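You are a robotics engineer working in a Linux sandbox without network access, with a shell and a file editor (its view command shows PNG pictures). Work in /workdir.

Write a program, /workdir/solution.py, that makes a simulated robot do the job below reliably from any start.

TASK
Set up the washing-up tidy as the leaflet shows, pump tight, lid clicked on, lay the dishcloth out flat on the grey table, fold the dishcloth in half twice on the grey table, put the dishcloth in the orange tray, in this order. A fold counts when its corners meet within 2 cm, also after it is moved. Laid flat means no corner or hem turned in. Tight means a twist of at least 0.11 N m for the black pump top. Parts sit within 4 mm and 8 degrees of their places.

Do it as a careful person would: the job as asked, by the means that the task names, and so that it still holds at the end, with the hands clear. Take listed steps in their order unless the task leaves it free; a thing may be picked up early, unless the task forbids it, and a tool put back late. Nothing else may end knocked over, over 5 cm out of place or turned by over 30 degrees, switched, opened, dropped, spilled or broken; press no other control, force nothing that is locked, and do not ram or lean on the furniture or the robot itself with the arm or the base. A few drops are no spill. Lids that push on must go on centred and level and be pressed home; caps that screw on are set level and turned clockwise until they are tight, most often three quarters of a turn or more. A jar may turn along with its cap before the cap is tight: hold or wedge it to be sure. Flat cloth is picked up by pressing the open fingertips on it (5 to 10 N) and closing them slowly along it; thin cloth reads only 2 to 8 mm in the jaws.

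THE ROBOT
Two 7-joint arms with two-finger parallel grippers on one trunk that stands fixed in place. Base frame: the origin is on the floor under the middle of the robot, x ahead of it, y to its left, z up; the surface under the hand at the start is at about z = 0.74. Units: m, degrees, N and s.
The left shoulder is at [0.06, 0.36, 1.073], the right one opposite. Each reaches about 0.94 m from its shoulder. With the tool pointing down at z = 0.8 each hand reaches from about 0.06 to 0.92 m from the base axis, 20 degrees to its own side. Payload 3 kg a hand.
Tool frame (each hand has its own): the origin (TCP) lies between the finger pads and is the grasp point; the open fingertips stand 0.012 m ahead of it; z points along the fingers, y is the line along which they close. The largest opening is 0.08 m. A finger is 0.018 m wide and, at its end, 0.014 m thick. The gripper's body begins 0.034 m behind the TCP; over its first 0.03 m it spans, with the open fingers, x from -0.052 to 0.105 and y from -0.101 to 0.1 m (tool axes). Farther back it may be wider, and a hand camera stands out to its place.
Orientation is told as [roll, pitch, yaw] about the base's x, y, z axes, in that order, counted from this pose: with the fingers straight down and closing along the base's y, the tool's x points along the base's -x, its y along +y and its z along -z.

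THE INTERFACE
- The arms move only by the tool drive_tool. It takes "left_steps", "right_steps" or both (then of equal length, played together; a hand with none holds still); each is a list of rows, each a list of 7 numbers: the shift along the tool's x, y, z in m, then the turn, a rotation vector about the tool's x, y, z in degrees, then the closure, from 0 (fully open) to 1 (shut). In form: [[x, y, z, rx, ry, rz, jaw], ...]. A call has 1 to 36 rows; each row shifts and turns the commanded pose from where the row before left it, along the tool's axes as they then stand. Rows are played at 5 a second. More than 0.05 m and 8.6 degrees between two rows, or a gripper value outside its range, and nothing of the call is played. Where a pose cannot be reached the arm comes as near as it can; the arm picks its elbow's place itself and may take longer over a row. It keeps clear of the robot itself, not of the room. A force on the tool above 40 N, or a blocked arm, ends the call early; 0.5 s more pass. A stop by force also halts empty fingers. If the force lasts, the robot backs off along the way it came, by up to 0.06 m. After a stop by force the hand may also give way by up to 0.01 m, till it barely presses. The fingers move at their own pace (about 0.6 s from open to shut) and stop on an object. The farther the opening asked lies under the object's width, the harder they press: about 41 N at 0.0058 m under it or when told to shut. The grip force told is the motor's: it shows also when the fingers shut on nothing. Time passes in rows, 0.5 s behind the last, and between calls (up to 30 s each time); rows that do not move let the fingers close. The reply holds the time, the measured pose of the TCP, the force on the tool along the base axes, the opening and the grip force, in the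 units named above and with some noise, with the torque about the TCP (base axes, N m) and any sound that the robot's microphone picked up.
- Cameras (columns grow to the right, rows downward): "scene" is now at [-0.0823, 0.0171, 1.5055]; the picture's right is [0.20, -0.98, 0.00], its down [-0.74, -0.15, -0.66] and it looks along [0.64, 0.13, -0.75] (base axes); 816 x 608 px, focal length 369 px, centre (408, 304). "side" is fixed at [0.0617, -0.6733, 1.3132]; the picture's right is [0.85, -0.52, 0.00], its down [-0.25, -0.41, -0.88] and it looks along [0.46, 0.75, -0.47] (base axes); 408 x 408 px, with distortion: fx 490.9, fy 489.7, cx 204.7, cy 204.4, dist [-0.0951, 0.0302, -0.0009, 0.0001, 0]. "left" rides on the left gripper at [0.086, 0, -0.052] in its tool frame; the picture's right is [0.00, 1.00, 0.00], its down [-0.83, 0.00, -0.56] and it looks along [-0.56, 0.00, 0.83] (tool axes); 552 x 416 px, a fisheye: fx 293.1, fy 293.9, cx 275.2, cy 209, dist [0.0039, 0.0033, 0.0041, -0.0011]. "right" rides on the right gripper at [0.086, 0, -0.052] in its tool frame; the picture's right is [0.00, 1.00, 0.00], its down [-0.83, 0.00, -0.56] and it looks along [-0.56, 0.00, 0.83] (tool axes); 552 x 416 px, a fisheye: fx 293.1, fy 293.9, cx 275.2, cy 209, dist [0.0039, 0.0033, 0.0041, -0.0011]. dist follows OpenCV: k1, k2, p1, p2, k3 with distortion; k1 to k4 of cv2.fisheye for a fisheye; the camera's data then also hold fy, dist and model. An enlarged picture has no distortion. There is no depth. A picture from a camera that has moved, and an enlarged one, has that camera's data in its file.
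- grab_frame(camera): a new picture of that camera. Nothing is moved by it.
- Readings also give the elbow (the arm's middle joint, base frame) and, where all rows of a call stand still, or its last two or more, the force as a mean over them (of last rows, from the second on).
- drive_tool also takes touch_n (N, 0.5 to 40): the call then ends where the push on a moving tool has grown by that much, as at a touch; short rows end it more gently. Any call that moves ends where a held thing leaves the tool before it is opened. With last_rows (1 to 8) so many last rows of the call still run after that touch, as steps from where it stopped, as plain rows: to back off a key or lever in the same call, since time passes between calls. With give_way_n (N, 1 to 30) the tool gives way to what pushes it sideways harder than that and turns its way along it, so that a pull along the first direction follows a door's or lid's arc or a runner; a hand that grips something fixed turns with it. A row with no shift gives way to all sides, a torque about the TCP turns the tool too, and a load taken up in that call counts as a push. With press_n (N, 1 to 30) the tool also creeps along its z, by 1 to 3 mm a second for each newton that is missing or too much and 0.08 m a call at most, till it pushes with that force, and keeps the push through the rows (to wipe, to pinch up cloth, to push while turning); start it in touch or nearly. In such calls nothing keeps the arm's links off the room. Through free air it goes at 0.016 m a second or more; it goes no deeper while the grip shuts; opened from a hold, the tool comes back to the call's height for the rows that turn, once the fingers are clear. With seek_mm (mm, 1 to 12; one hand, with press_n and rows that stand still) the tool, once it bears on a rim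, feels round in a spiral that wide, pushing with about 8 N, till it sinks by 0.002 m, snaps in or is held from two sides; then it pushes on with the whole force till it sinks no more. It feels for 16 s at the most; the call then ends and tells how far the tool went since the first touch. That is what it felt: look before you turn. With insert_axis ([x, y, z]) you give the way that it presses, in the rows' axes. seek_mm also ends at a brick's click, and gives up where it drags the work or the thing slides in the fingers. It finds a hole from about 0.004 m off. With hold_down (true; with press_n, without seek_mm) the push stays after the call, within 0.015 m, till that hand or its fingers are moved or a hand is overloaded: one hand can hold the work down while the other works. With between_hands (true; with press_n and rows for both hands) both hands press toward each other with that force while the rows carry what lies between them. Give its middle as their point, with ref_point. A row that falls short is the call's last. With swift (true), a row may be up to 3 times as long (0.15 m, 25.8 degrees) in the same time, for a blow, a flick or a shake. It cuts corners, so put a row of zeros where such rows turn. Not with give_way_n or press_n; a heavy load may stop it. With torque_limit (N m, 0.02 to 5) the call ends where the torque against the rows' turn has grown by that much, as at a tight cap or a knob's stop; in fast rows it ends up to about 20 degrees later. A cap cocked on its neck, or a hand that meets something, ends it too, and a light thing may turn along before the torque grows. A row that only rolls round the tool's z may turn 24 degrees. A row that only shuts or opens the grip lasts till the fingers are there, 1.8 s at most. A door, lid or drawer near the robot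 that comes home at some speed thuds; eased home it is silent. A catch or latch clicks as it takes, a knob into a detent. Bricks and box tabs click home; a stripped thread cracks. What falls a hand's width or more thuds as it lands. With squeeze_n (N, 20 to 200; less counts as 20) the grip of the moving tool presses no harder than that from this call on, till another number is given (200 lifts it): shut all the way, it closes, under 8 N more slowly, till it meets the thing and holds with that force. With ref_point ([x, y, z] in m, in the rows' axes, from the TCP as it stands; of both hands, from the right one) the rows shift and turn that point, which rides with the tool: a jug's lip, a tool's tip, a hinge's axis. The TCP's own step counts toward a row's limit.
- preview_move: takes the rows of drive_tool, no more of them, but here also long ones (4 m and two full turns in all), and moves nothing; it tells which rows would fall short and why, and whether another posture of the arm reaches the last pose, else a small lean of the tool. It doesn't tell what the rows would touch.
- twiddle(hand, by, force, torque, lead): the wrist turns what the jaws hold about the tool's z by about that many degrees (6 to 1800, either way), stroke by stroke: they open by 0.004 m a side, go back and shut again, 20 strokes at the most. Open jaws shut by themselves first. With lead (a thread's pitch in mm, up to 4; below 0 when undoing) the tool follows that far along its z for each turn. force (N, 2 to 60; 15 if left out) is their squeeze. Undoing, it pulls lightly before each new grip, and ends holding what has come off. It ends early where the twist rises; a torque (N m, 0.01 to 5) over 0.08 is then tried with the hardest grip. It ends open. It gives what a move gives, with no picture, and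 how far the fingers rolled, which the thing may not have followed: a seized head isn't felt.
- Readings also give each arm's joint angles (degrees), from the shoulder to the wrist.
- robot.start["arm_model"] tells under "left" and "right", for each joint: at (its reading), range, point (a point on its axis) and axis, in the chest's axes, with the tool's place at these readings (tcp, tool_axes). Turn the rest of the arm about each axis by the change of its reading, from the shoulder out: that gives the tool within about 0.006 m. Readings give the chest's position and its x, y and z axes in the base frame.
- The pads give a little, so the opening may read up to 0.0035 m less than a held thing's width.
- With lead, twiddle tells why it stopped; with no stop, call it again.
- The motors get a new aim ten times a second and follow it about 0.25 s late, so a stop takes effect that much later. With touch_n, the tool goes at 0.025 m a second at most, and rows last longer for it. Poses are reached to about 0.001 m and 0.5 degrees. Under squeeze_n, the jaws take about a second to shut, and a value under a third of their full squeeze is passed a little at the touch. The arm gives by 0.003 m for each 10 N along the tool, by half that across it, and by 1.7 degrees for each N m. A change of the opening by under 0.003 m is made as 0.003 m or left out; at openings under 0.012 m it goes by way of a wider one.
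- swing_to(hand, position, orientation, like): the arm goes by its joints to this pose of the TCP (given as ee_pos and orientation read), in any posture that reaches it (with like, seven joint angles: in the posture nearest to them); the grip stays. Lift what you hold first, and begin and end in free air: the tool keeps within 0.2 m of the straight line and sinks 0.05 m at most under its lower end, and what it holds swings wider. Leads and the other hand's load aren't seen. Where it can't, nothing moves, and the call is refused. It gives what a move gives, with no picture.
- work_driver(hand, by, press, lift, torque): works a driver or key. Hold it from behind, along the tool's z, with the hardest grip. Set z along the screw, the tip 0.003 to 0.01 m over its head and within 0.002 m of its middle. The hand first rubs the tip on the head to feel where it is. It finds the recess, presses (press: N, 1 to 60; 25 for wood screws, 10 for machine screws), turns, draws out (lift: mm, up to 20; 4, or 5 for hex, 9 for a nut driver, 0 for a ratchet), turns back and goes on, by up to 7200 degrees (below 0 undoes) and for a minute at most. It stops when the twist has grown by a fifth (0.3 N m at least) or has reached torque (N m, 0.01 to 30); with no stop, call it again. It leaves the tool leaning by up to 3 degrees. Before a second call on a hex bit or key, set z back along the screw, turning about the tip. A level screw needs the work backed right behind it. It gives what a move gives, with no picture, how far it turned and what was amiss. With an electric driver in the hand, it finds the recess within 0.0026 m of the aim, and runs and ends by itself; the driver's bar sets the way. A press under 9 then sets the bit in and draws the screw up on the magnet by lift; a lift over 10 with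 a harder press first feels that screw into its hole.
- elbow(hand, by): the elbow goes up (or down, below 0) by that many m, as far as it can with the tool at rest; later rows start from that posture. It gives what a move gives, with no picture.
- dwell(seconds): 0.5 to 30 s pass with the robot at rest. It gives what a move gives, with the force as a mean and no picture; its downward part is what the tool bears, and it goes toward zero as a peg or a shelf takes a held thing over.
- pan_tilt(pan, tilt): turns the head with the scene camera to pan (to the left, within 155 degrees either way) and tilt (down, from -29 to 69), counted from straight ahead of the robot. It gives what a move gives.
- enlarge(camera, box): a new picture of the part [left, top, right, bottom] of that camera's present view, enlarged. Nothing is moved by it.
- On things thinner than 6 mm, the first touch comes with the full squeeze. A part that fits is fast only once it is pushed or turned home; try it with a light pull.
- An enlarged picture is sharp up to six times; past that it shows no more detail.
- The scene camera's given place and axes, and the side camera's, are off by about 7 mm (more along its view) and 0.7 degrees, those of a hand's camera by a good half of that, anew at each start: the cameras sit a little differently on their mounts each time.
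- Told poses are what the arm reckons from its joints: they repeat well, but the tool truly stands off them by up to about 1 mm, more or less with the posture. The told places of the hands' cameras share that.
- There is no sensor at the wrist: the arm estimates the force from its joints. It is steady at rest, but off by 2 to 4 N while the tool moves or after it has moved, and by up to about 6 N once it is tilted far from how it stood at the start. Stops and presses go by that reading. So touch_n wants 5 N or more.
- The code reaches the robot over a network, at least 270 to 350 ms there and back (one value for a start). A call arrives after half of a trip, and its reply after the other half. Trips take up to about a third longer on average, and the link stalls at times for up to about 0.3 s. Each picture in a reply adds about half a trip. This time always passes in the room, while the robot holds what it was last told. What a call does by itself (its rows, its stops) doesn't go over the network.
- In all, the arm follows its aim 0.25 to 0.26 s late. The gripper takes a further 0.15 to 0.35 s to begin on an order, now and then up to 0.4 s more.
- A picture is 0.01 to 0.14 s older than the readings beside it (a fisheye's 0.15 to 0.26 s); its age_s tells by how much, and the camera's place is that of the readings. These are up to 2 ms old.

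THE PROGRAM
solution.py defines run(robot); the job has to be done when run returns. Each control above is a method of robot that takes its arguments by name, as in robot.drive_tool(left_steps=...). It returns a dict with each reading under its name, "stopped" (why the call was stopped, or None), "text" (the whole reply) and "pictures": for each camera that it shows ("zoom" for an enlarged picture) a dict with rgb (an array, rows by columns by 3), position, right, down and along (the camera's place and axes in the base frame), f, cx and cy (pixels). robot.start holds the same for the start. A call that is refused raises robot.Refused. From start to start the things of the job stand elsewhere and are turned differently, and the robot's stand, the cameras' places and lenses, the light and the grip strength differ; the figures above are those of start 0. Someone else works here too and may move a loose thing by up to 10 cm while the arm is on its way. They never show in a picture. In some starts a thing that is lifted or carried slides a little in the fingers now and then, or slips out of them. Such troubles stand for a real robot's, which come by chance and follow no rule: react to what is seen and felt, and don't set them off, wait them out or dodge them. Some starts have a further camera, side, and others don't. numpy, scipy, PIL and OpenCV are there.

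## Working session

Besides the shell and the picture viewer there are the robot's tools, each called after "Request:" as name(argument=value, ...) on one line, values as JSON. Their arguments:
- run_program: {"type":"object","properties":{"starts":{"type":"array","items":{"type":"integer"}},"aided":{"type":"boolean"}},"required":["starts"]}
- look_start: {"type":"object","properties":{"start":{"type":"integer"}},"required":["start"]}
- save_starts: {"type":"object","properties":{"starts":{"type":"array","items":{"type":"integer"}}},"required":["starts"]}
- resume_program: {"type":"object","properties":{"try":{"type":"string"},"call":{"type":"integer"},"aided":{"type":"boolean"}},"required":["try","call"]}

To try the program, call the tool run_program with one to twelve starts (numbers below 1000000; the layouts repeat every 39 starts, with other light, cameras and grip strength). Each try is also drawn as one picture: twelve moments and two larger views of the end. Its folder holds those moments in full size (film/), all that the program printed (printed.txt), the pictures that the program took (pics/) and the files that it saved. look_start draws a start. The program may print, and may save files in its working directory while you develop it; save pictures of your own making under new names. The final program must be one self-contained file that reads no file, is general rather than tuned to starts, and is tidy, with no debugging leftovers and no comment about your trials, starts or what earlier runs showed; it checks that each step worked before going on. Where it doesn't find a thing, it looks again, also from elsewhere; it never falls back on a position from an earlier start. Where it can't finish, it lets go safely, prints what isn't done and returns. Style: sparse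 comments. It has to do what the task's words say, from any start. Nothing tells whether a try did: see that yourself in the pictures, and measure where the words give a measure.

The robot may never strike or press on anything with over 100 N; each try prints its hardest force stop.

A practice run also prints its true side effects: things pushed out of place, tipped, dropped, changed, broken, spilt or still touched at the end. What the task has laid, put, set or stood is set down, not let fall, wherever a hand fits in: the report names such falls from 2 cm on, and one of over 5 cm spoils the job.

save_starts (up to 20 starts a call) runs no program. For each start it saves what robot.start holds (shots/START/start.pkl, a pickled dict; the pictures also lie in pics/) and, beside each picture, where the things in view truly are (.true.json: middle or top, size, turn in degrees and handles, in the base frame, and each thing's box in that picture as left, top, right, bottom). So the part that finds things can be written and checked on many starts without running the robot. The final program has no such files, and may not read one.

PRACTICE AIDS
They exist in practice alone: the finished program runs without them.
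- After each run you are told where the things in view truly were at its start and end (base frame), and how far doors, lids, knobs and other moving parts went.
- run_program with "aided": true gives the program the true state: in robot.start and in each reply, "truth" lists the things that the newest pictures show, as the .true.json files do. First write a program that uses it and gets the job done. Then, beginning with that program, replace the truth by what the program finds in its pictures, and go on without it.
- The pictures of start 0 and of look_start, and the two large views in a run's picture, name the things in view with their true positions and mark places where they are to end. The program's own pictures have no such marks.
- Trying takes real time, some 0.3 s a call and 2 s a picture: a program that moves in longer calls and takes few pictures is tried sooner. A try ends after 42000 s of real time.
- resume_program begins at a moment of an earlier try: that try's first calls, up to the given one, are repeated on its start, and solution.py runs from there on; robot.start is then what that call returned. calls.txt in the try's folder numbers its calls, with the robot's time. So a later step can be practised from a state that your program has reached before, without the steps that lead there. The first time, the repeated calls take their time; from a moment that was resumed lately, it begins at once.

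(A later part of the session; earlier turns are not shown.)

```bash
cd /workdir; f=runs/046_start243/log.txt; awk '/PLAN brush/{p=1} p' $f | sed -E 's/ T\[[^]]*\]//g; s/np.float(32|64)//g; s/\{.stops so far.*//' | grep -vE "SEEN (bottle|dish|tin|lid|block|base) |enlar|grab_" | cut -c1-200 | head -70
```

```text
PLAN brush 2.7 0.0 0.052 room 0.0124 0.0128
PLAN brush 2.4 -10.0 0.052 room 0.0195 0.0166
  #212 t449.4 drive[1]  L[0.7922,0.3623,0.8884] o[0.0,0.0,60.1] F[-2.1,1.5,-1.3] g0.0522  
  #213 t451.6 swing  L[0.6471,0.3928,0.9303] o[2.4,-17.5,74.0] F[1.1,1.4,-0.2] g0.0522  
  #214 t453.6 swing  L[0.5019,0.4831,0.9125] o[-0.1,-9.9,90.0] F[0.6,1.1,-0.1] g0.0522  
  #215 t456.5 drive[2] {'touch_n': 8} L[0.5023,0.4836,0.8628] o[0.0,-10.0,89.9] F[-0.6,0.6,-0.2] g0.0522  
   SEEN brush fit 0.97 at [0.4998 0.4832 0.74  ] yaw 0 moved [-2.4  0.1] err [-1.2  1.2] true yaw 8 tilt 0 foot 0.740
  #217 t458.3 drive[1]  L[0.5003,0.483,0.8519] o[0.0,-10.0,89.9] F[-0.1,0.3,1.2] g0.0522  
  #218 t461.6 drive[3] {'touch_n': 8} L[0.4995,0.4826,0.7917] o[0.0,-10.0,89.9] F[-0.2,1.4,0.2] g0.0522  
  #219 t463.7 drive[1]  L[0.4995,0.4826,0.7918] o[0.0,-10.0,89.9] F[-0.3,1.2,0.3] g0.0315  
   gap 0.0315
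  #220 t465.7 drive[6]  L[0.5001,0.4835,0.9124] o[0.1,-10.0,89.9] F[-1.5,0.9,-1.3] g0.0315  
  #221 t468.7 swing  L[0.646,0.3926,0.9428] o[0.3,-10.0,25.8] F[-0.3,1.8,-2.1] g0.0000 STOP:stopped (left hand): the held thing left the tool {'heard': 'thud', 'stops so far': '1, the hardest at 40 N'
TROUBLE the left arm was stopped: stopped (left hand): the held thing left the tool; the commanded pose is now the measured one
  #222 t469.8 drive[1]  L[0.6459,0.3927,0.9428] o[0.4,-10.0,25.8] F[-0.2,1.9,-2.0] g0.0000  
  #223 t470.9 drive[1]  L[0.6459,0.3927,0.9428] o[0.4,-10.0,25.8] F[-0.3,1.8,-1.9] g0.0000  
  #224 t472.5 drive[1]  L[0.6457,0.3927,0.9431] o[0.4,-10.0,25.8] F[-0.3,2.1,-1.9] g0.0800  
  #225 t473.5 drive[1]  L[0.6457,0.3927,0.9431] o[0.4,-10.0,25.8] F[-0.3,2.1,-1.8] g0.0800  
  #226 t476.4 swing  L[0.6719,0.2688,1.16] o[0.0,22.0,-30.1] F[-0.2,2.0,0.4] g0.0800  
  #228 t479.8 swing  L[0.5943,0.268,1.1227] o[0.1,6.9,50.2] F[0.9,2.1,-1.1] g0.0800  
  #230 t485.2 swing  L[0.6236,0.3045,1.1239] o[-0.1,12.1,-119.9] F[-0.2,1.3,0.0] g0.0800  
   guesses [('base', (0.69)), ('base', (0.69))]
   guesses [('brush', (0.58)), ('brush', (0.41)), ('lying brush', (0.6)), ('lying brush', (0.59))]
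   SEEN brush fit 0.74 at [0.732  0.4361 0.74  ] yaw 0 err [1.  3.1] true yaw -85 tilt 150 foot 0.728
  #232 t494.0 swing  L[0.636,0.0906,1.1598] o[0.0,21.9,-74.9] F[0.1,2.9,-1.0] g0.0800  
  #234 t497.4 swing  L[0.5807,0.1383,1.1224] o[-0.1,7.0,15.2] F[0.3,0.1,-0.4] g0.0800  
  #236 t501.1 swing  L[0.6185,0.155,1.1246] o[-0.1,12.0,-80.0] F[0.7,1.6,-1.1] g0.0800  
   guesses [('brush', (0.51)), ('brush', (0.44)), ('lying brush', (0.64)), ('lying brush', (0.62))]
   SEEN brush fit 0.76 at [0.6194 0.3709 0.7635] yaw 115 err [-111.6  -62.1] true yaw -85 tilt 150 foot 0.728
  #238 t507.1 swing  L[0.6583,0.3236,1.1591] o[-0.1,21.9,-50.1] F[-1.7,2.8,-0.8] g0.0800  
  #240 t511.5 swing  L[0.6128,0.329,1.1228] o[0.0,6.9,80.0] F[1.4,-0.4,-1.0] g0.0800  
  #242 t516.2 swing  L[0.6169,0.3746,1.1241] o[0.1,12.2,-60.0] F[-1.4,0.7,0.2] g0.0800  
   guesses [('brush', (0.62)), ('brush', (0.39)), ('lying brush', (0.64)), ('lying brush', (0.62))]
   SEEN brush fit 0.79 at [0.7333 0.4335 0.74  ] yaw 0 err [2.3 0.5] true yaw -85 tilt 150 foot 0.728
FAILED cannot find the brush
  #244 t523.4 swing  L[0.4,0.3604,1.0999] o[0.0,-0.1,0.1] F[1.3,3.4,1.0] g0.0800  
```

```bash
cd /workdir; ls; ls src dev | head -120; wc -l src/*
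```

```text
dev
pics
runs
shots
solution.py
src
start0
dev:
__pycache__
aided.py
asm0.py
b.sh
build.py
bx.sh
c1.py
c1b.py
c2.py
c3.py
c4.py
cl0.py
cl1.py
cl2.py
cl3.py
cl4.py
data.py
devhead.py
ds.py
e_sheet_old.py
exp1.py
f1.py
f2.py
fake.py
fits.py
folds.py
fp.py
g.sh
g1.py
h.sh
inh.py
k1.py
k2.py
keep.py
kin0.py
ks.py
lay.py
lay2.py
lay3.py
lg.sh
lib0.py
mod.py
mounts.pkl
mv.py
obs0.pkl
obs1.pkl
p1.py
p2.py
p3.py
p4.py
p5.py
p6.py
p7.py
p8.py
p9.py
pic.py
plan_view.py
ps.py
q.py
q1.py
q10.py
q11.py
q12.py
q13.py
q2.py
q3.py
q4.py
q5.py
q6.py
q7.py
q8.py
q9.py
r_asm.py
r_cloth.py
r_exp.py
r_lie.py
r_mix.py
r_res.py
r_scoop.py
rec.py
res.txt
s1.py
s2.py
s3.py
s4.py
s5.py
s6.py
seen.pkl
sh1.py
sheet.py
short.py
surveys.py
t1.py
t2.py
t3.py
told.py
tr.py
truth.py
tw.py
tw2.py
tw3.py
v
v1.py
v10.py
v11.py
v12.py
v13.py
v14.py
v15.py
v16.py
v17.py
v18.py
v19.py
v2.py
v20.py
v21.py
v22.py
v23.py
v24.py
   454 src/a_core.py
    78 src/b_room.py
    70 src/c_view.py
   387 src/d_parts.py
   153 src/e_sheet.py
   345 src/f_tidy.py
   150 src/g_courses.py
   488 src/g_laundry.py
    18 src/h_run.py
  2143 total
```

```bash
cd /workdir; cat src/f_tidy.py
```

```text
# ---------------------------------------------------------------- setting up the tidy

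YAWS = np.arange(-180, 180, 10.0)
RISE = 0.12
# The widths by which a lying part can be held, and where along it.
WAISTS = {'bottle': {0.05: (0.012, 0.04, 0.066), 0.026: (0.092,)}, 'pump': {0.034: (COLLAR,)}, 'brush': {0.032: (0.05,), 0.047: (0.022,)},
          'tin': {0.044: (0.01, 0.038, 0.065)}}
PROBES = np.array(sorted((0.0013 * (i * heading(0) + j * heading(60)) for i, j in lattice(range(-4, 5), range(-4, 5))), key=lambda p: norm(p * (1, 1.3, 0))))[1:31]


def holder_of(name):
    return STACKED[name][0] if name in STACKED else 'base'


def tool_on(pose, grip):
    return Pose(on(pose, grip.pos), pose.axes @ grip.axes)


def glares(name, pose):
    """The shine on a lying tin hides its outline from close by."""
    return name == 'tin' and lies(pose)


def opening(name, pose, width):
    return width + (0.034 if glares(name, pose) else 0.02)


def grip_yaws(name, pose):
    if lies(pose):
        level = bearing(np.cross(UP, pose.axes[:, 2]) @ pose.axes) + 90
        return level, level + 180
    return YAWS[np.abs(wrap(YAWS, 180)) <= 40] if name == 'pump' else YAWS


class Tidy:
    """The left hand sets up the tidy. A grip is the tool's pose in the frame of the part."""

    def __init__(self, body, room, eyes):
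        self.body, self.room, self.eyes, self.hand = body, room, eyes, body.left
        self.origin, self.failures, self.random = None, 0, np.random.default_rng(0)

    def work(self):
        for name in PARTS:
            self.insist(self.fit, name)
            if name == 'pump':
                self.insist(self.screw_down)
        self.insist(self.click_lid)

    def insist(self, step, *arguments):
        for self.failures in range(8):
            try:
                return step(*arguments)
            except Trouble as trouble:
                log('TROUBLE', trouble)  #DEV
                self.withdraw()
                if self.failures == 7:
                    raise trouble
                self.eyes.survey()

    def withdraw(self):
        """Sets down what is held where it came from, lets go and lifts the hand."""
        hand = self.hand
        if self.origin:
            hand.set_gap(0)
        if self.origin and hand.gap > 0.003:
            hand.move(at_height(hand.pos, max(hand.pos[2], TABLE + 0.17)))
            hand.swing([self.origin], self.room.solids())
            self.lower(self.origin.pos, 0.01)
        self.let_go()
        hand.move(at_height(hand.pos, max(hand.pos[2], TABLE + 0.2)), step=0.02)

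    def reach(self, pos, axes=None):
        if self.hand.move(pos, axes, touch_n=8)['stopped']:
            raise Trouble('something is in the way')

    def lower(self, pos, slowly):
        """Goes down till the held part bears; gives how far above `pos` that is."""
        if not self.hand.move(pos + slowly * UP, touch_n=8)['stopped']:
            self.hand.move(pos - 0.006 * UP, touch_n=6, step=0.005)
        log('   short by %.4f' % (self.hand.pos[2] - pos[2]))  #DEV
        return self.hand.pos[2] - pos[2]

    def feel_in(self, pos, rim):
        """Tries places round `pos`, lifting in between so as to drag nothing, till the part goes into its seat."""
        hand = self.hand
        level = hand.pos[2]
        for offset in PROBES @ spin(bearing(hand.axes[:, 1]) * UP - 90 * UP).T:
            stops = [at_height(hand.aim.pos, level + 0.0025)] + [at_height(pos + offset, level + z) for z in (0.0025, 0.0025, 0, -0.0025, -0.005, -0.007)]
            self.body.play({hand: [(stop, hand.aim.axes, hand.jaw) for stop in stops]}, touch_n=6)
            if hand.pos[2] < level - min(0.4 * rim, 0.004):
                return self.lower(pos + offset, min(hand.pos[2] - pos[2], 0.004))
        return level - pos[2]

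    def let_go(self):
        """Opens a little; at the height of the pump, wide enough to clear its spout."""
        hand = self.hand
        hand.move(hand.pos + 0.0005 * UP)
        hand.set_gap(OPEN if hand.pos[2] > TABLE + 0.1 else min(hand.gap + 0.011, OPEN))
        self.origin, hand.load = None, np.zeros((0, 4))

    def picks(self, name, grips, width):
        pose = self.room.things[name]
        options = [(*tool_on(pose, grip), self.random.uniform(0, self.failures), grip) for grip in grips]
        return self.hand.stations(options, self.room.solids(name), opening(name, pose, width), RISE, 0.0015, near=solids_of(name, pose))

    def puts(self, name, grip):
        room, holder, seat = self.room, holder_of(name), self.room.seat(name)
        options = [(*tool_on(upright(seat, yaw), grip), 0, grip) for yaw in YAWS]
        gap, rise = (OPEN, 0.09) if name == 'pump' else (PARTS[name].width + 0.008, TABLE + 0.12 - seat[2])
        return self.hand.stations(options, room.solids(name, holder), gap, rise, 0.0015, near=solids_of(holder, room.things[holder]))

    def free_spots(self):
        return lattice(self.room.front + np.arange(0.09, 0.33, 0.035), self.room.wall - np.arange(0.13, 0.5, 0.04), [TABLE])

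    def stands(self, name, grip):
        solids, spots = self.room.solids(name), self.free_spots()
        spaces = clearance(solids[1:], balls(spots + 0.02 * UP, ROUND[name][0][0])[:, None])
        options = [(*tool_on(upright(spot, yaw), grip), crowding(space / 4), grip) for spot, space in zip(spots, spaces) if space > 0.015 for yaw in YAWS[::3]]
        return self.hand.stations(options, solids, PARTS[name].width + 0.012, RISE, keep=150)

    def plan(self, name):
        """How awkward the best grip is that also serves to put the part down, and its stations."""
        pose, part, best = self.room.things[name], PARTS[name], (99, None)
        for rank, lean in enumerate((45, 55, 35, 65, 75) if lies(pose) else (0, 10, 20, 30, 40, 50, 60)):
            for pitch, height in lattice(list({lean, -lean}), part.grips):
                extra = rank + 30 * (height - part.grips[0])
                if extra + 0.5 > best[0]:
                    continue
                if name in ('dish', 'lid', 'pump') and not lies(pose):
                    height += 0.009 * np.sin(np.radians(lean)) + 0.004 * (name == 'pump')
                picks = self.picks(name, [Pose(height * UP, tool_axes(yaw, pitch)) for yaw in grip_yaws(name, pose)], part.width)
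                puts = picks and (self.stands if lies(pose) and name != 'pump' else self.puts)(name, picks[0].tag)
                if puts and extra + picks[0].cost + puts[0].cost < best[0]:
                    best = extra + picks[0].cost + puts[0].cost, picks
                    log('PLAN', name, round(best[0], 1), pitch, round(height, 4), 'room %.4f %.4f' % (picks[0].room, puts[0].room))  #DEV
        return best

    def pick(self, name, stations, width):
        hand, room, pose = self.hand, self.room, self.room.things[name]
        if not stations:
            raise Trouble(f'the {name} cannot be reached')
        hand.set_gap(opening(name, pose, width))
        station = hand.swing(stations, room.solids())
        self.reach(station.pos + 0.07 * UP)
        if not glares(name, pose):
            pose = self.eyes.confirm(name, pose, turn=10 * (name == 'pump' or lies(pose)))
        grip = station.tag
        pos, axes = tool_on(pose, grip)
        hand.move(pos + 0.06 * UP, axes)
        self.reach(pos)
        hand.set_gap(0)
        log('   gap', hand.gap)  #DEV
        if abs(hand.gap + 0.0013 - width) > 0.0035:
            raise Trouble(f'the grip on the {name} has missed')
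        self.origin = station._replace(pos=pos, axes=axes, above=pos + RISE * UP)
        hand.load = spheres_of(name, Pose(-grip.pos @ grip.axes, grip.axes.T))
        del room.things[name]
        room.lifted.add(name)
        if hand.move(pos + RISE * UP, step=0.02)['stopped'] or hand.gap < width - 0.008:
            raise Trouble(f'the {name} has slipped')
        return grip

    def carry(self, name, stations, level=None):
        width = self.hand.gap
        station = self.hand.swing(stations, self.room.solids(), level)
        if self.hand.gap < 0.75 * width:
            raise Trouble(f'the {name} has slipped')
        return station

    def set_down(self, name, stations):
        station = self.carry(name, stations)
        log('PLAN set down', station.pos, round(station.cost, 1))  #DEV
        self.lower(station.pos, 0.012)
        self.let_go()
        self.hand.move(at_height(self.hand.pos, station.above[2]))
        self.eyes.survey()

    def fit(self, name):
        hand, room, part = self.hand, self.room, PARTS[name]
        if norm(room.things[name].pos - room.seat(name)) < 0.004:
            return room.fitted.append(name)
        if lies(room.things[name]) and self.plan(name)[0] > 8 + 3 * self.failures:
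            self.lay_free(name)
        if lies(room.things[name]) and name != 'pump':
            self.set_down(name, self.stands(name, self.pick(name, self.plan(name)[1], part.width)))
            if lies(room.things[name]):
                raise Trouble(f'the {name} does not stand')
        grip = self.pick(name, self.plan(name)[1], part.width)
        station = self.carry(name, self.puts(name, grip), None if name == 'pump' else 12)
        seat = self.find_seat(name)
        pos, room.offered, self.body.heard = seat + grip.pos, name, ''
        hand.move(at_height(pos, hand.aim.pos[2]))
        short = self.lower(pos, part.rim + 0.006)
        if 0.55 * part.rim < short < part.rim + 0.008:
            short = self.feel_in(pos, part.rim)
        # A pump that stays cocked on the neck comes level under the grips that screw it down.
        if not -0.0045 < short < (part.rim + 0.005 if name == 'pump' else 0.55 * part.rim):
            raise Trouble(f'the {name} does not go into its place')
        if name in ('pump', 'lid'):
            hand.press(*((8, 5) if name == 'pump' else (21, 10)))
        self.let_go()
        room.things[name] = upright(at_height(hand.pos, seat[2]), bearing((hand.axes @ grip.axes.T)[:, 0]))
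        hand.move(at_height(hand.pos, station.above[2]))
        self.eyes.confirm(name, room.things[name], 0.004, 15 * (name == 'pump'), 0.6)
        room.fitted.append(name)

    def find_seat(self, name):
        """Looks past the held part; where that hides too much, the holder stays where it was last seen."""
        room, holder, sights = self.room, holder_of(name), [self.eyes.look(wide=True)]
        with suppress(Trouble):
            known = room.things[holder]
            seen = self.eyes.confirm(holder, known, turn=5 * (holder == 'base'), sights=sights)
            if name != 'pump' or norm(seen.pos - known.pos) > 0.005:
                room.place(holder, seen)
        if holder != 'base':
            return room.seat(name)
        well, fit = settle(name + ' well', sights, upright(at_height(room.seat(name), TABLE)), 0.002)
        told(name + ' well', well, fit, upright(at_height(room.seat(name), TABLE)))  #DEV
        return well.pos + WELL_FLOOR * UP if fit > 0.35 else room.seat(name)

    def lay_free(self, name):
        """A lying part that cannot be taken as needed is taken in any other way and laid down in the open."""
        hand, room, part, pose = self.hand, self.room, PARTS[name], self.room.things[name]
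        tops = heading(bearing(UP @ pose.axes) + np.arange(-30, 31, 15))
        holds = {width: [Pose(z * UP + 0.004 * top, tool_axes(bearing(top) + flip, pitch)) for z in heights for top in tops for flip in (0, 180)
                         for pitch in range(-120, 121, 15)] for width, heights in WAISTS[name].items()}
        if name == 'pump':
            sides = [(side, axis) for side in tops for axis in (UP, -UP)]
            holds[0.04] = [Pose(0.07 * UP + 0.0165 * side + shift * np.cross(side, UP), np.c_[np.cross(side, axis), axis, -side])
                           for side, axis in sides for shift in (0, 0.005, -0.005)]
            holds[0.006] = [Pose(z * UP + 0.003 * side, spin(pitch * np.cross(side, UP)) @ np.c_[axis, np.cross(axis, side), -side])
                            for side, axis in sides for z in (0.03, 0.015) for pitch in (0, 17, -17, 35)]
        choices = [(self.picks(name, [g for g in grips if (pose.axes @ g.axes)[2, 2] < -0.75], width), width) for width, grips in holds.items()]
        stations, width = min(choices, key=lambda c: c[0][0].cost + 2 * (c[1] < 0.01) if c[0] else 99)
        grip = self.pick(name, stations, width)
        solids = room.solids()[1:]
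        places = [lying(spot, yaw, np.sign(pose.axes[2, 1]), False) if name == 'pump' else toppled(name, spot, yaw)
                  for spot in self.free_spots() for yaw in YAWS[::3]]
        again = [(*tool_on(place, Pose(part.grips[0] * UP, tool_axes(yaw, pitch))), 0, place) for place in places
                 if clearance(solids, spheres_of(name, place)) > 0.015 for yaw in grip_yaws(name, place) for pitch in (45, -45)]
        again = hand.stations(again, room.solids(), part.width + 0.02, RISE, 0.0015, keep=150)
        options = [(*tool_on(s.tag, grip), s.cost + crowding(clearance(solids, spheres_of(name, s.tag)) / 4), grip) for s in again]
        log('PLAN relay', width)  #DEV
        self.set_down(name, hand.stations(options, solids, width + 0.015, RISE))

    def plan_strokes(self):
        """Stations at the pump from which the hand can turn it clockwise by a quarter turn."""
        hand, room = self.hand, self.room
        pos = room.things['pump'].pos + 0.065 * UP
        solids, best = room.solids('pump', 'bottle'), (99, None)
        turns = spin(np.r_[0:-91:-10][:, None] * UP)[:, None]
        for rank, pitch in enumerate((0, 15, -15, 30, -30)):
            stations = best[0] > rank + 1 and hand.stations([(pos, tool_axes(yaw, pitch), 0, None) for yaw in YAWS], solids, OPEN, 0.07)
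            if not stations:
                continue
            axes = turns @ np.array([s.axes for s in stations])
            q, fine = hand.chain.follow(np.array([s.q for s in stations]), np.broadcast_to(pos, axes.shape[:-1]), axes)
            space = np.minimum(clearance(solids, carried(np.vstack([PALM, finger_spheres(OPEN)]), pos, axes)), clearance(solids, hand.chain.spheres(q)) / 2).min(0)
            cost = (np.array([s.cost for s in stations]) + rank + crowding(space) + 99 * ((space < 0.002) | ~fine.all(0))
                    + np.maximum(15 - hand.chain.leeway(q).min(0), 0) / 5 + np.maximum(45 - q[..., 3].min(0), 0) / 10)
            if cost.min() < best[0]:
                best = cost.min(), [stations[i] for i in np.argsort(cost) if cost[i] < 99]
                log('PLAN strokes', round(best[0], 1), pitch, round(bearing(-best[1][0].axes[:, 0])))  #DEV
        if not best[1]:
            raise Trouble('there is no room to turn the pump')
        return best[1]

    def stroke(self, station, most, force=0, parts=1):
        """Grips the collar clear of the spout and turns it clockwise by up to `most`; gives the angle and the mean twist."""
        hand, pump = self.hand, self.room.things['pump']
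        grip, notch = at_height(pump.pos, station.pos[2]), 2.5
        knuckles = balls(lattice([-0.009, 0, 0.009], [-0.029, 0.029], [-0.012, -0.018, -0.024]), 0.004)
        fingers = np.vstack([finger_spheres(gap) for gap in (0.034, 0.046, 0.058)] + [knuckles, PALM])
        free = clearance(solids_of('pump', pump)[-1:], carried(fingers, grip, spin(np.arange(0, 360, notch)[:, None] * UP) @ station.axes)) > 0.001
        late = lambda turned: next((n for n in range(36) if free[turned - n]), 99)
        most = max(round(most / notch), 1)
        if late(0) > 36:
            raise Trouble('the spout is in the way')
        turn = notch * max(range(1, min(36 - late(0), most) + 1), key=lambda n: 1.01 * n - late(n) * (n < most))
        way = hand.path(grip + 0.012 * UP, spin(-notch * late(0) * UP) @ station.axes, turn=8.4)
        self.body.play({hand: way + hand.path(grip, start=way[-1])})
        hand.set_gap(0)
        if not 0.03 < hand.gap < 0.0345:
            raise Trouble('the grip on the pump has missed')
        rest, twists = hand.force[2], []
        for _ in range(3 if force > 15 else force > 0):
            if hand.force[2] - rest < force - 2:
                hand.move(hand.aim.pos - GIVE * (force - hand.force[2] + rest) * UP, count=2)
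        for _ in range(parts):
            if hand.move(axes=spin(-turn / parts * UP) @ hand.aim.axes, turn=8.4)['stopped']:
                raise Trouble('the pump jams')
            twists.append(hand.torque[2])
        log('   stroke late %.0f turn %.0f force %.0f twist %.2f z %.4f' % (notch * late(0), turn, hand.force[2], np.mean(twists), hand.pos[2]))  #DEV
        self.room.things['pump'] = Pose(pump.pos, spin(-turn * UP) @ pump.axes)
        self.body.play({hand: [(grip, hand.aim.axes, 1), (grip, hand.aim.axes, 0)]})
        return turn, np.mean(twists)

    def find_pump(self, station, screwed=0.0):
        """Looks at the pump on the bottle; gives how far its spout is anticlockwise of where the leaflet shows it."""
        room, sights = self.room, []
        self.hand.move(station.above)
        for turn in (-80, 0):
            self.hand.move(station.above, spin(turn * UP) @ station.axes, turn=8.4)
            sights.append(self.eyes.look(wide=True))
        known = room.things['pump']
        seen = self.eyes.confirm('pump', Pose(known.pos - screwed * UP, known.axes), 0.005, 60, sights=sights)
        pump = Pose(known.pos if norm(seen.pos[:2] - known.pos[:2]) < 0.004 else seen.pos + screwed * UP, seen.axes)
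        room.things['base'] = self.eyes.confirm('base', room.things['base'], turn=8, share=0.5, sights=sights)
        room.things.update(pump=pump, bottle=upright(at_height(pump.pos, TABLE + WELL_FLOOR)))
        return wrap(bearing(pump.axes[:, 0]) - bearing(room.things['base'].axes[:, 0]) + 90)

    def screw_down(self):
        """Pressed into its well, the bottle holds against the twist; unpressed, it turns along till the spout points right."""
        self.hand.set_gap(OPEN)
        station = self.hand.swing(self.plan_strokes(), self.room.solids())
        self.find_pump(station)
        turned = 0
        while turned < 700:
            turned += self.stroke(station, 90, 10 if turned < 500 else 22)[0]
        for force in (30, 31, 32):
            twist = self.stroke(station, 45, force, 6)[1] - self.stroke(station, 45, 0, 6)[1]
            log('   twist %.2f' % twist)  #DEV
            if twist > 0.12:
                break
        for _ in range(4):
            rest = self.find_pump(station, 0.004)
            log('   spout off %.0f' % rest)  #DEV
            if abs(rest) < 5:
                break
            rest = rest % 360 - 14 * (rest % 360 > 40)
            while rest > 1.5:
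                rest -= self.stroke(station, rest)[0]

    def click_lid(self):
        hand, room = self.hand, self.room
        for force in (30, 35):
            if 'snap' in self.body.heard:
                return
            hand.set_gap(0.012)
            options = [(room.things['lid'].pos + 0.029 * UP, tool_axes(yaw, pitch), abs(pitch) / 10, None) for yaw in YAWS for pitch in (0, 15, -15, 30, -30)]
            station = hand.swing(hand.stations(options, room.solids('lid', 'tin'), 0.012, 0.07), room.solids())
            lid = self.eyes.confirm('lid', room.things['lid'], share=0.6)
            self.lower(lid.pos + 0.029 * UP, 0.01)
            hand.press(force, 12)
            hand.move(station.above)
```

```bash
cd /workdir; cat src/a_core.py
```

```text
"""Sets up the washing-up tidy, lays the dishcloth flat, folds it twice and puts it in the tray."""
from collections import namedtuple
from contextlib import suppress

import cv2
import numpy as np
from scipy import ndimage
from scipy.optimize import least_squares
from scipy.spatial.transform import Rotation

TABLE = 0.74
AHEAD, LEFT, UP = np.eye(3)
OPEN = 0.08
GIVE = 0.00045  # m per N that the arm yields downward


class Trouble(Exception):
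    """A step did not work out."""


# ---------------------------------------------------------------- geometry

def vec(*parts):
    return np.hstack(parts).astype(float)


def norm(v):
    return np.linalg.norm(v, axis=-1)


def unit(v):
    return v / np.maximum(norm(v), 1e-12)[..., None]


def wrap(angle, period=360.0):
    return (angle + period / 2) % period - period / 2


def heading(angle):
    a = np.radians(angle)
    return np.stack([np.cos(a), np.sin(a), np.zeros_like(a)], -1)


def bearing(v):
    return np.degrees(np.arctan2(v[..., 1], v[..., 0]))


def at_height(p, z):
    return vec(p[:2], z)


def spin(rotvec):
    return Rotation.from_rotvec(rotvec, degrees=True).as_matrix()


def spin_of(matrix):
    return Rotation.from_matrix(matrix).as_rotvec(degrees=True)


def tool_axes(yaw, pitch=0.0, roll=0.0):
    return Rotation.from_euler('xyz', [roll, pitch, yaw], degrees=True).as_matrix() * [-1, 1, -1]


def apply(matrix, v):
    return (matrix @ v[..., None])[..., 0]


def spins(rotvecs):
    return spin(rotvecs.reshape(-1, 3)).reshape(rotvecs.shape + (3,))


def lattice(*ranges):
    return np.stack(np.meshgrid(*ranges, indexing='ij'), -1).reshape(-1, len(ranges))


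def balls(points, radius=0.0):
    points = np.atleast_2d(points)
    return np.c_[points, np.full(len(points), radius)]


# ---------------------------------------------------------------- obstacles

def box(centre, size, axes=np.eye(3)):
    def distance(points):
        d = np.abs((points - centre) @ axes) - np.asarray(size) / 2
        return norm(np.maximum(d, 0)) + np.minimum(d.max(-1), 0)
    return distance


def cylinder(foot, axis, radius, low, high):
    def distance(points):
        d = points - foot
        along = d @ axis
        across = np.sqrt(np.maximum((d * d).sum(-1) - along ** 2, 0)) - radius
        beyond = np.maximum(low - along, along - high)
        return np.hypot(np.maximum(across, 0), np.maximum(beyond, 0)) + np.minimum(np.maximum(across, beyond), 0)
    return distance


def half_space(point, normal):
    return lambda points: (points - point) @ normal


def cluster(spheres):
    def distance(points):
        squares = (points ** 2).sum(-1)[..., None] - 2 * points @ spheres[:, :3].T + (spheres[:, :3] ** 2).sum(-1)
        return (np.sqrt(np.maximum(squares, 0)) - spheres[:, 3]).min(-1)
    return distance


def clearance(solids, spheres):
    """Least distance of each set of spheres (..., n, 4) from the solids."""
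    least = np.full(spheres.shape[:-2], 1.0)
    for solid in solids:
        least = np.minimum(least, (solid(spheres[..., :3]) - spheres[..., 3]).min(-1))
    return least


def separation(first, second):
    """Least distance between two sets of spheres (..., n, 4)."""
    a, b = first[..., :3], second[..., :3]
    squares = (a ** 2).sum(-1)[..., :, None] - 2 * a @ np.swapaxes(b, -1, -2) + (b ** 2).sum(-1)[..., None, :]
    return (np.sqrt(np.maximum(squares, 0)) - first[..., :, None, 3] - second[..., None, :, 3]).min((-1, -2))


def carried(spheres, pos, axes):
    centres = spheres[:, :3] @ np.swapaxes(axes, -1, -2) + pos[..., None, :]
    return np.concatenate([centres, np.broadcast_to(spheres[:, 3:], centres.shape[:-1] + (1,))], -1)


def finger_spheres(gap):
    outline = [(0, 0.012), (0.014, 0.012), (0, -0.002), (0.016, -0.002), (0.021, -0.014), (0.027, -0.027)]
    return balls([(x, side * (gap / 2 + y), z) for side in (-1, 1) for x in (-0.009, 0, 0.009) for y, z in outline])


PALM = np.vstack([
    balls(lattice([-0.012, 0.012], np.linspace(-0.093, 0.093, 15), [-0.043]), 0.009),
    balls(lattice([0], np.linspace(-0.082, 0.082, 7), [-0.062, -0.09]), 0.022),
    balls(lattice([-0.043], [-0.008, 0.008], [-0.051, -0.073]), 0.01),
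    balls([(0.094, 0, -0.062)], 0.021),
    balls(np.linspace((0.03, 0, -0.09), (0.075, 0, -0.07), 5), 0.009),
    balls(lattice([0], [0], [-0.125, -0.155, -0.2]), 0.046),
    balls(lattice([0], [-0.075, 0.075], [-0.13]), 0.026)])
HULL = np.vstack([PALM[PALM[:, 3] > 0.02], balls(lattice([0], [-0.035, 0, 0.035], [-0.012]), 0.025), balls((-0.038, 0, -0.062), 0.019)])


# ---------------------------------------------------------------- kinematics

class Chain:
    """Kinematics of one arm, for many postures at once (angles in degrees)."""

    def __init__(self, model, chest, chest_axes, side):
        frame = np.array(chest_axes, float).T
        self.at = np.array(model['at'], float)
        self.low, self.high = np.array(model['range'], float).T
        self.points = np.array(model['point']) @ frame.T + chest
        self.axes = unit(np.array(model['axis']) @ frame.T)
        self.tcp = frame @ model['tcp'] + chest
        self.tool = Rotation.from_matrix(frame @ np.array(model['tool_axes']).T).as_matrix()
        shoulder, _, upper, elbow, wrist, _, last = self.points
        ahead = self.axes[4] * np.sign(self.axes[4] @ (wrist - elbow))
        inward = -side * self.axes[5]
        self.flesh = {
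            2: np.vstack([balls(np.linspace(shoulder, upper, 4)[1:], 0.075), balls(elbow + side * 0.05 * self.axes[3], 0.066)]),
            3: np.vstack([balls(elbow - side * 0.05 * self.axes[3], 0.066), balls(wrist - 0.37 * ahead, 0.07)]),
            4: np.vstack([balls([wrist - d * ahead for d in (0.3, 0.24)], 0.064),
                          balls([wrist - d * ahead + s * inward for d, s in ((0.18, 0.04), (0.12, 0.07), (0.06, 0.08))], 0.052),
                          balls(wrist + 0.07 * inward, 0.061)]),
            5: np.vstack([balls(np.linspace(wrist, last - 0.145 * self.tool[:, 2], 3), 0.054), balls(last - 0.045 * self.tool[:, 2], 0.05)])}

    def links(self, q):
        turn, shift, frames = np.eye(3), np.zeros(3), []
        for i in range(7):
            a = np.radians(q[..., i] - self.at[i])[..., None, None]
            k = np.cross(np.eye(3), self.axes[i])
            step = np.eye(3) + np.sin(a) * k + (1 - np.cos(a)) * (k @ k)
            shift = shift + apply(turn, self.points[i] - step @ self.points[i])
            turn = turn @ step
            frames.append((turn, shift))
        return frames

    def pose(self, q):
        turn, shift = self.links(q)[-1]
        return turn @ self.tcp + shift, turn @ self.tool

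    def spheres(self, q):
        frames = self.links(q)
        return np.concatenate([carried(s, frames[i][1], frames[i][0]) for i, s in self.flesh.items()], -2)

    def approach(self, q, pos, axes, rounds, swivel=None):
        """Least joint motion toward the pose; with swivel, the elbow goes that far out of the arm's upright plane."""
        for _ in range(rounds):
            frames = self.links(q)
            points = np.stack([turn @ p + shift for (turn, shift), p in zip(frames, self.points)], -2)
            hinges = np.stack([turn @ a for (turn, _), a in zip(frames, self.axes)], -2)
            turn, shift = frames[-1]
            now = turn @ self.tcp + shift
            twist = 0.5 * np.cross(turn @ self.tool, axes, axis=-2).sum(-1)
            error = np.concatenate([pos - now, 0.3 * twist], -1)
            slope = np.concatenate([np.cross(hinges, now[..., None, :] - points), 0.3 * hinges], -1)
            if swivel is not None:
                across = unit(np.cross(UP, points[..., 4, :] - self.points[0]))
                out = ((points[..., 3, :] - self.points[0]) * across).sum(-1)
                lever = (np.cross(hinges, points[..., 3:4, :] - points) * across[..., None, :]).sum(-1) * (np.arange(7) < 3)
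                error = np.concatenate([error, 0.3 * (swivel - out)[..., None]], -1)
                slope = np.concatenate([slope, 0.3 * lever[..., None]], -1)
            damped = np.swapaxes(slope, -1, -2) @ slope + 2e-5 * np.eye(error.shape[-1])
            step = np.degrees(slope @ np.linalg.solve(damped, error[..., None]))[..., 0]
            q = q + step / np.maximum(np.abs(step).max(-1, keepdims=True) / 25, 1)
        return q

    def solve(self, pos, axes, swivel):
        wrist = pos - 0.207 * axes[..., 2] - self.points[0]
        q = np.zeros(pos.shape[:-1] + (7,)) + [0, 0, 0, 120, 0, 60, 0]
        q[..., 0] = bearing(wrist) * self.axes[0, 2]
        q[..., 1] = np.interp(norm(wrist[..., :2]), [0.3, 0.55, 0.8], [-35, 5, 65])
        q[..., 3] = np.interp(norm(wrist), [0.3, 0.55, 0.8], [165, 125, 45])
        for _ in range(2):
            turn, _ = self.links(q)[-1]
            now = turn @ self.tool
            rest = np.swapaxes(now, -1, -2) @ axes
            roll = np.degrees(np.arctan2(rest[..., 1, 0] - rest[..., 0, 1], rest[..., 0, 0] + rest[..., 1, 1]))
            q[..., 6] += roll * np.sign(self.axes[6] @ self.tool[:, 2])
            q = self.approach(q, pos, axes, 9, swivel)
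        # Of the two shoulder postures with the same elbow, the one with the upper arm rolled over presses unsteadily.
        q[..., :3] = np.where(np.abs(wrap(q[..., 2:3])) > 100, q[..., :3] * (1, -1, 1) + (180, 0, 180), q[..., :3])
        middle = (self.low + self.high) / 2
        return self.approach(middle + wrap(q - middle), pos, axes, 3)

    def follow(self, q, positions, axes):
        """Postures along a path (first index), and for each step whether the arm gets there in comfort."""
        path = []
        for p, a in zip(positions, axes):
            q = self.approach(q, p, a, 3)
            path.append(q)
        path = np.array(path)
        p, a = self.pose(path)
        reached = (norm(p - positions) < 0.001) & (np.abs(a - axes).max((-1, -2)) < 0.01)
        return path, reached & (self.leeway(path) > 3) & (path[..., 3] > 30)

    def leeway(self, q):
        return np.minimum(q - self.low, self.high - q).min(-1)


# ---------------------------------------------------------------- the robot

Pose = namedtuple('Pose', 'pos axes')
Station = namedtuple('Station', 'cost pos axes above q room tag')


class Hand:
    def __init__(self, body, name, side):
        start = body.robot.start
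        self.body, self.name, self.side = body, name, side
        self.chain = Chain(start['arm_model'][name], np.array(start['chest position']), start['chest axes'], side)
        self.load = np.zeros((0, 4))
        self.read(start)
        self.aim = Pose(self.pos, self.axes)
        self.jaw = self.closure

    def read(self, reply):
        if self.name + '_ee_pos' in reply:
            self.pos, angles, self.force, self.torque, self.q = (
                np.array(reply[f'{self.name}_{key}'], float) for key in ('ee_pos', 'orientation', 'ft_force', 'ft_torque', 'joint angles'))
            self.axes = tool_axes(*angles[::-1])
            self.gap = reply[self.name + '_finger_gap']
            self.closure = 1.0 if reply[self.name + '_grasp_force'] > 5 else float(np.clip(1 - self.gap / OPEN, 0, 1))

    @property
    def other(self):
        return self.body.right if self.side > 0 else self.body.left

    def spheres(self, q, load=None):
        load = self.load if load is None else load
        own = np.vstack([PALM, finger_spheres(self.gap), load])
        return np.concatenate([self.chain.spheres(q), carried(own, *self.chain.pose(q))], -2)

    def hull(self, q):
        return np.concatenate([self.chain.spheres(q), carried(HULL, *self.chain.pose(q))], -2)

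    def bulk(self):
        return cluster(self.hull(self.q))

    def stations(self, options, solids, gap, rise, margin=0.003, load=None, near=(), alone=False, keep=40):
        """Ranks tool poses (pos, axes, cost, tag) that can be reached straight down from `rise` above.

        The solids in `near` only have to clear the palm and the arm.
        """
        if not options:
            return []
        pos, axes, cost = (np.array([o[i] for o in options], float) for i in range(3))
        fingers = finger_spheres(gap) if load is None else np.vstack([finger_spheres(gap), load])
        solids, near, mate = list(solids), list(near), [] if alone else [self.other.bulk()]
        room = clearance(solids + near, carried(PALM, pos, axes))
        for share in (0, 0.15, 0.4, 1):
            ok = room > margin
            lifted = pos[ok] + share * rise * UP
            room[ok] = np.minimum(room[ok], clearance(solids, carried(fingers, lifted, axes[ok])))
            if share:
                room[ok] = np.minimum(room[ok], clearance(solids + near, carried(PALM, lifted, axes[ok])))
        wrist = norm(pos - 0.207 * axes[..., 2] - self.chain.points[0])
        usable = np.flatnonzero((room > margin) & (wrist < 0.81))
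        order = usable[np.argsort((cost + crowding(room))[usable])]
        found = []
        for first in range(0, len(order), keep):
            swivels = -self.side * np.array([0, 0.07, 0.15, -0.07])
            index = np.repeat(order[first:first + keep], len(swivels))
            swivel = np.tile(swivels, len(index) // len(swivels))
            heights = np.linspace(0, rise, 2 + int(rise / 0.03))[:, None, None] * UP
            q = self.chain.solve(pos[index], axes[index], swivel)
            path, fine = self.chain.follow(q, pos[index] + heights, np.broadcast_to(axes[index], (len(heights),) + axes[index].shape))
            arm_room = clearance(solids + near + mate, self.chain.spheres(path)).min(0)
            hand_room = clearance(mate, carried(PALM, pos[index] + heights, axes[index])).min(0)
            strain = (np.maximum(15 - self.chain.leeway(path).min(0), 0) / 10 + np.maximum(12 - np.abs(path[..., 5]).min(0), 0) / 6
                      + np.maximum(45 - path[..., 3].min(0), 0) / 15 + np.abs(path[-1] - self.q).max(-1) / 300 + (q[:, 2] / 90) ** 2)
            total = cost[index] + crowding(room[index]) + crowding(np.minimum(arm_room, hand_room) / 2) + strain
            for k in np.flatnonzero(fine.all(0) & (arm_room > margin + 0.003) & (hand_room > 0.01)):
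                i = index[k]
                found.append(Station(total[k], pos[i], axes[i], pos[i] + rise * UP, path[-1, k], room[i], options[i][3]))
            if len(found) > 5:
                break
        return sorted(found, key=lambda s: s.cost)

    def swing_room(self, start, end, solids, level):
        """Clearance of a move by the joints, or -1 if it strays or tips what is held."""
        q = np.linspace(start, end, 3 + int(np.abs(end - start).max() / 4))
        pos, axes = self.chain.pose(q)
        line = np.linspace(pos[0], pos[-1], 20)
        stray = norm(pos[:, None] - line).min(1).max() > 0.17 or pos[:, 2].min() < min(pos[0, 2], pos[-1, 2]) - 0.04
        if stray or (level and (axes[:, 2] @ axes[0, 2]).min() < np.cos(np.radians(level))):
            return -1
        room = clearance(solids, self.spheres(q))
        needed = np.minimum(np.minimum(room[0] + 0.002 * np.arange(len(q)), room[-1] + 0.002 * np.arange(len(q))[::-1]) - 0.003, 0.025)
        return (room - needed).min()

    def route(self, goal, solids, level, detour):
        solids = list(solids) + [self.other.bulk()]
        if not detour and self.swing_room(self.q, goal, solids, level) > 0:
            return [goal]
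        (start_pos, start_axes), (end_pos, end_axes) = self.chain.pose(self.q), self.chain.pose(goal)
        random = np.random.default_rng(detour)
        for attempt in range(13 * detour, 60):
            count = 1 + attempt % 3
            shares = (np.arange(count) + random.uniform(0.2, 0.8, count) if attempt > 2 else np.arange(count) + 0.5) / count
            q = self.q + shares[:, None] * (goal - self.q)
            pos = start_pos + shares[:, None] * (end_pos - start_pos)
            pos = pos + [0, -0.03 * self.side, 0.03] + random.uniform(-1, 1, (count, 3)) * min(0.004 * attempt, 0.12) + 0.002 * attempt * UP
            axes = self.chain.pose(q)[1]
            if level:
                lean = np.cross(apply(axes, start_axes[2]), UP)
                axes = spin(np.degrees(np.arcsin(np.clip(norm(lean), 0, 1)))[:, None] * unit(lean)) @ axes
            q = self.chain.approach(q, pos, axes, 8)
            stops = [self.q, *q, goal]
            free = self.chain.leeway(q).min() > 3 and clearance(solids, self.spheres(q)).min() > 0.02
            if free and all(self.swing_room(a, b, solids, level) > 0 for a, b in zip(stops, stops[1:])):
                return stops[1:]
        return None

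    def swing(self, stations, solids, level=None):
        """Goes above the first of the stations to which there is a free way."""
        queue = [(station, 0) for station in stations[:8]]
        for station, detour in queue:
            route = self.route(station.q, solids, level, detour)
            if route is None:
                continue
            try:
                for q in route:
                    pos, axes = (station.above, station.axes) if q is route[-1] else self.chain.pose(q)
                    angles = Rotation.from_matrix(axes * [-1, 1, -1]).as_euler('xyz', degrees=True)
                    reply = self.body.call('swing_to', hand=self.name, position=pos.tolist(), orientation=angles.tolist(), like=q.tolist())
                    self.aim = Pose(self.pos, self.axes) if reply['stopped'] else Pose(pos, axes)
                    if reply['stopped']:
                        raise Trouble(f'the {self.name} arm was stopped: {reply["stopped"]}')
                return station
            except self.body.robot.Refused as e:
                log('   REFUSED', e)  #DEV
                queue.append((station, detour + 1))
        raise Trouble(f'there is no free way for the {self.name} arm')

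    def go_home(self, solids):
        pos = vec(0.4, 0.36 if self.side > 0 else -0.48, 1.1)
        if norm(self.pos - pos) > 0.03:
            self.swing(self.stations([(pos, tool_axes(yaw), abs(yaw) / 50, None) for yaw in (0, -20, 20)], solids, self.gap, 0.0), solids)

    def park(self, solids):
        try:
            self.go_home(solids)
        except Trouble:
            self.other.go_home(solids)
            self.go_home(solids)

    def rows(self, poses):
        rows = []
        for pos, axes, jaw in poses:
            rows.append([*((pos - self.aim.pos) @ self.aim.axes).tolist(), *spin_of(self.aim.axes.T @ axes).tolist(), float(jaw)])
            self.aim, self.jaw = Pose(pos, axes), float(jaw)
        return rows

    def resync(self, stopped, pressed):
        """Rows count from the commanded pose, which stops and presses shift."""
        if stopped:
            self.aim = Pose(self.pos, self.axes)
            if abs(self.closure - self.jaw) > 0.05:
                self.jaw = self.closure
        elif pressed:
            self.aim = Pose(self.pos - GIVE * self.force[2] * UP, self.aim.axes)
        elif norm(self.force) < 7 and (norm(self.aim.pos - self.pos) > 0.005 or norm(spin_of(self.aim.axes @ self.axes.T)) > 1.5):
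            self.aim = Pose(self.pos, self.axes)

    def path(self, pos=None, axes=None, step=0.03, turn=7.0, count=1, start=None):
        start = start or self.aim
        shift = np.zeros(3) if pos is None else pos - start[0]
        rotvec = np.zeros(3) if axes is None else spin_of(axes @ start[1].T)
        count = int(max(count, np.ceil(norm(shift) / step), np.ceil(norm(rotvec) / turn)))
        return [(start[0] + s * shift, spin(s * rotvec) @ start[1], self.jaw) for s in np.arange(1, count + 1) / count]

    def move(self, pos=None, axes=None, step=0.03, turn=7.0, count=1, **options):
        return self.body.play({self: self.path(pos, axes, step, turn, count)}, **options)

    def set_gap(self, gap, **options):
        self.jaw = float(np.clip(1 - gap / OPEN, 0, 1))
        return self.move(**options)

    def press(self, force, rows, **options):
        return self.move(count=rows, press_n=force, insert_axis=(-UP @ self.axes).tolist(), **options)


def crowding(room):
    return 3 * np.exp(-np.maximum(room, 0) / 0.007)


class Body:
    def __init__(self, robot):
        self.robot = robot
        self.left, self.right = Hand(self, 'left', 1), Hand(self, 'right', -1)
        self.heard = ''

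    def call(self, control, **arguments):
        reply = getattr(self.robot, control)(**arguments)
        self.left.read(reply)
        self.right.read(reply)
        self.heard += str(reply.get('heard') or '')
        trace(self, control, arguments, reply)  #DEV
        return reply

    def play(self, paths, **options):
        rows = {hand.name + '_steps': hand.rows(poses) for hand, poses in paths.items()}
        for first in range(0, len(next(iter(rows.values()))), 36):
            reply = self.call('drive_tool', **{key: r[first:first + 36] for key, r in rows.items()}, **options)
            if reply['stopped']:
                break
        for hand in paths:
            hand.resync(reply['stopped'], 'press_n' in options)
        return reply
```

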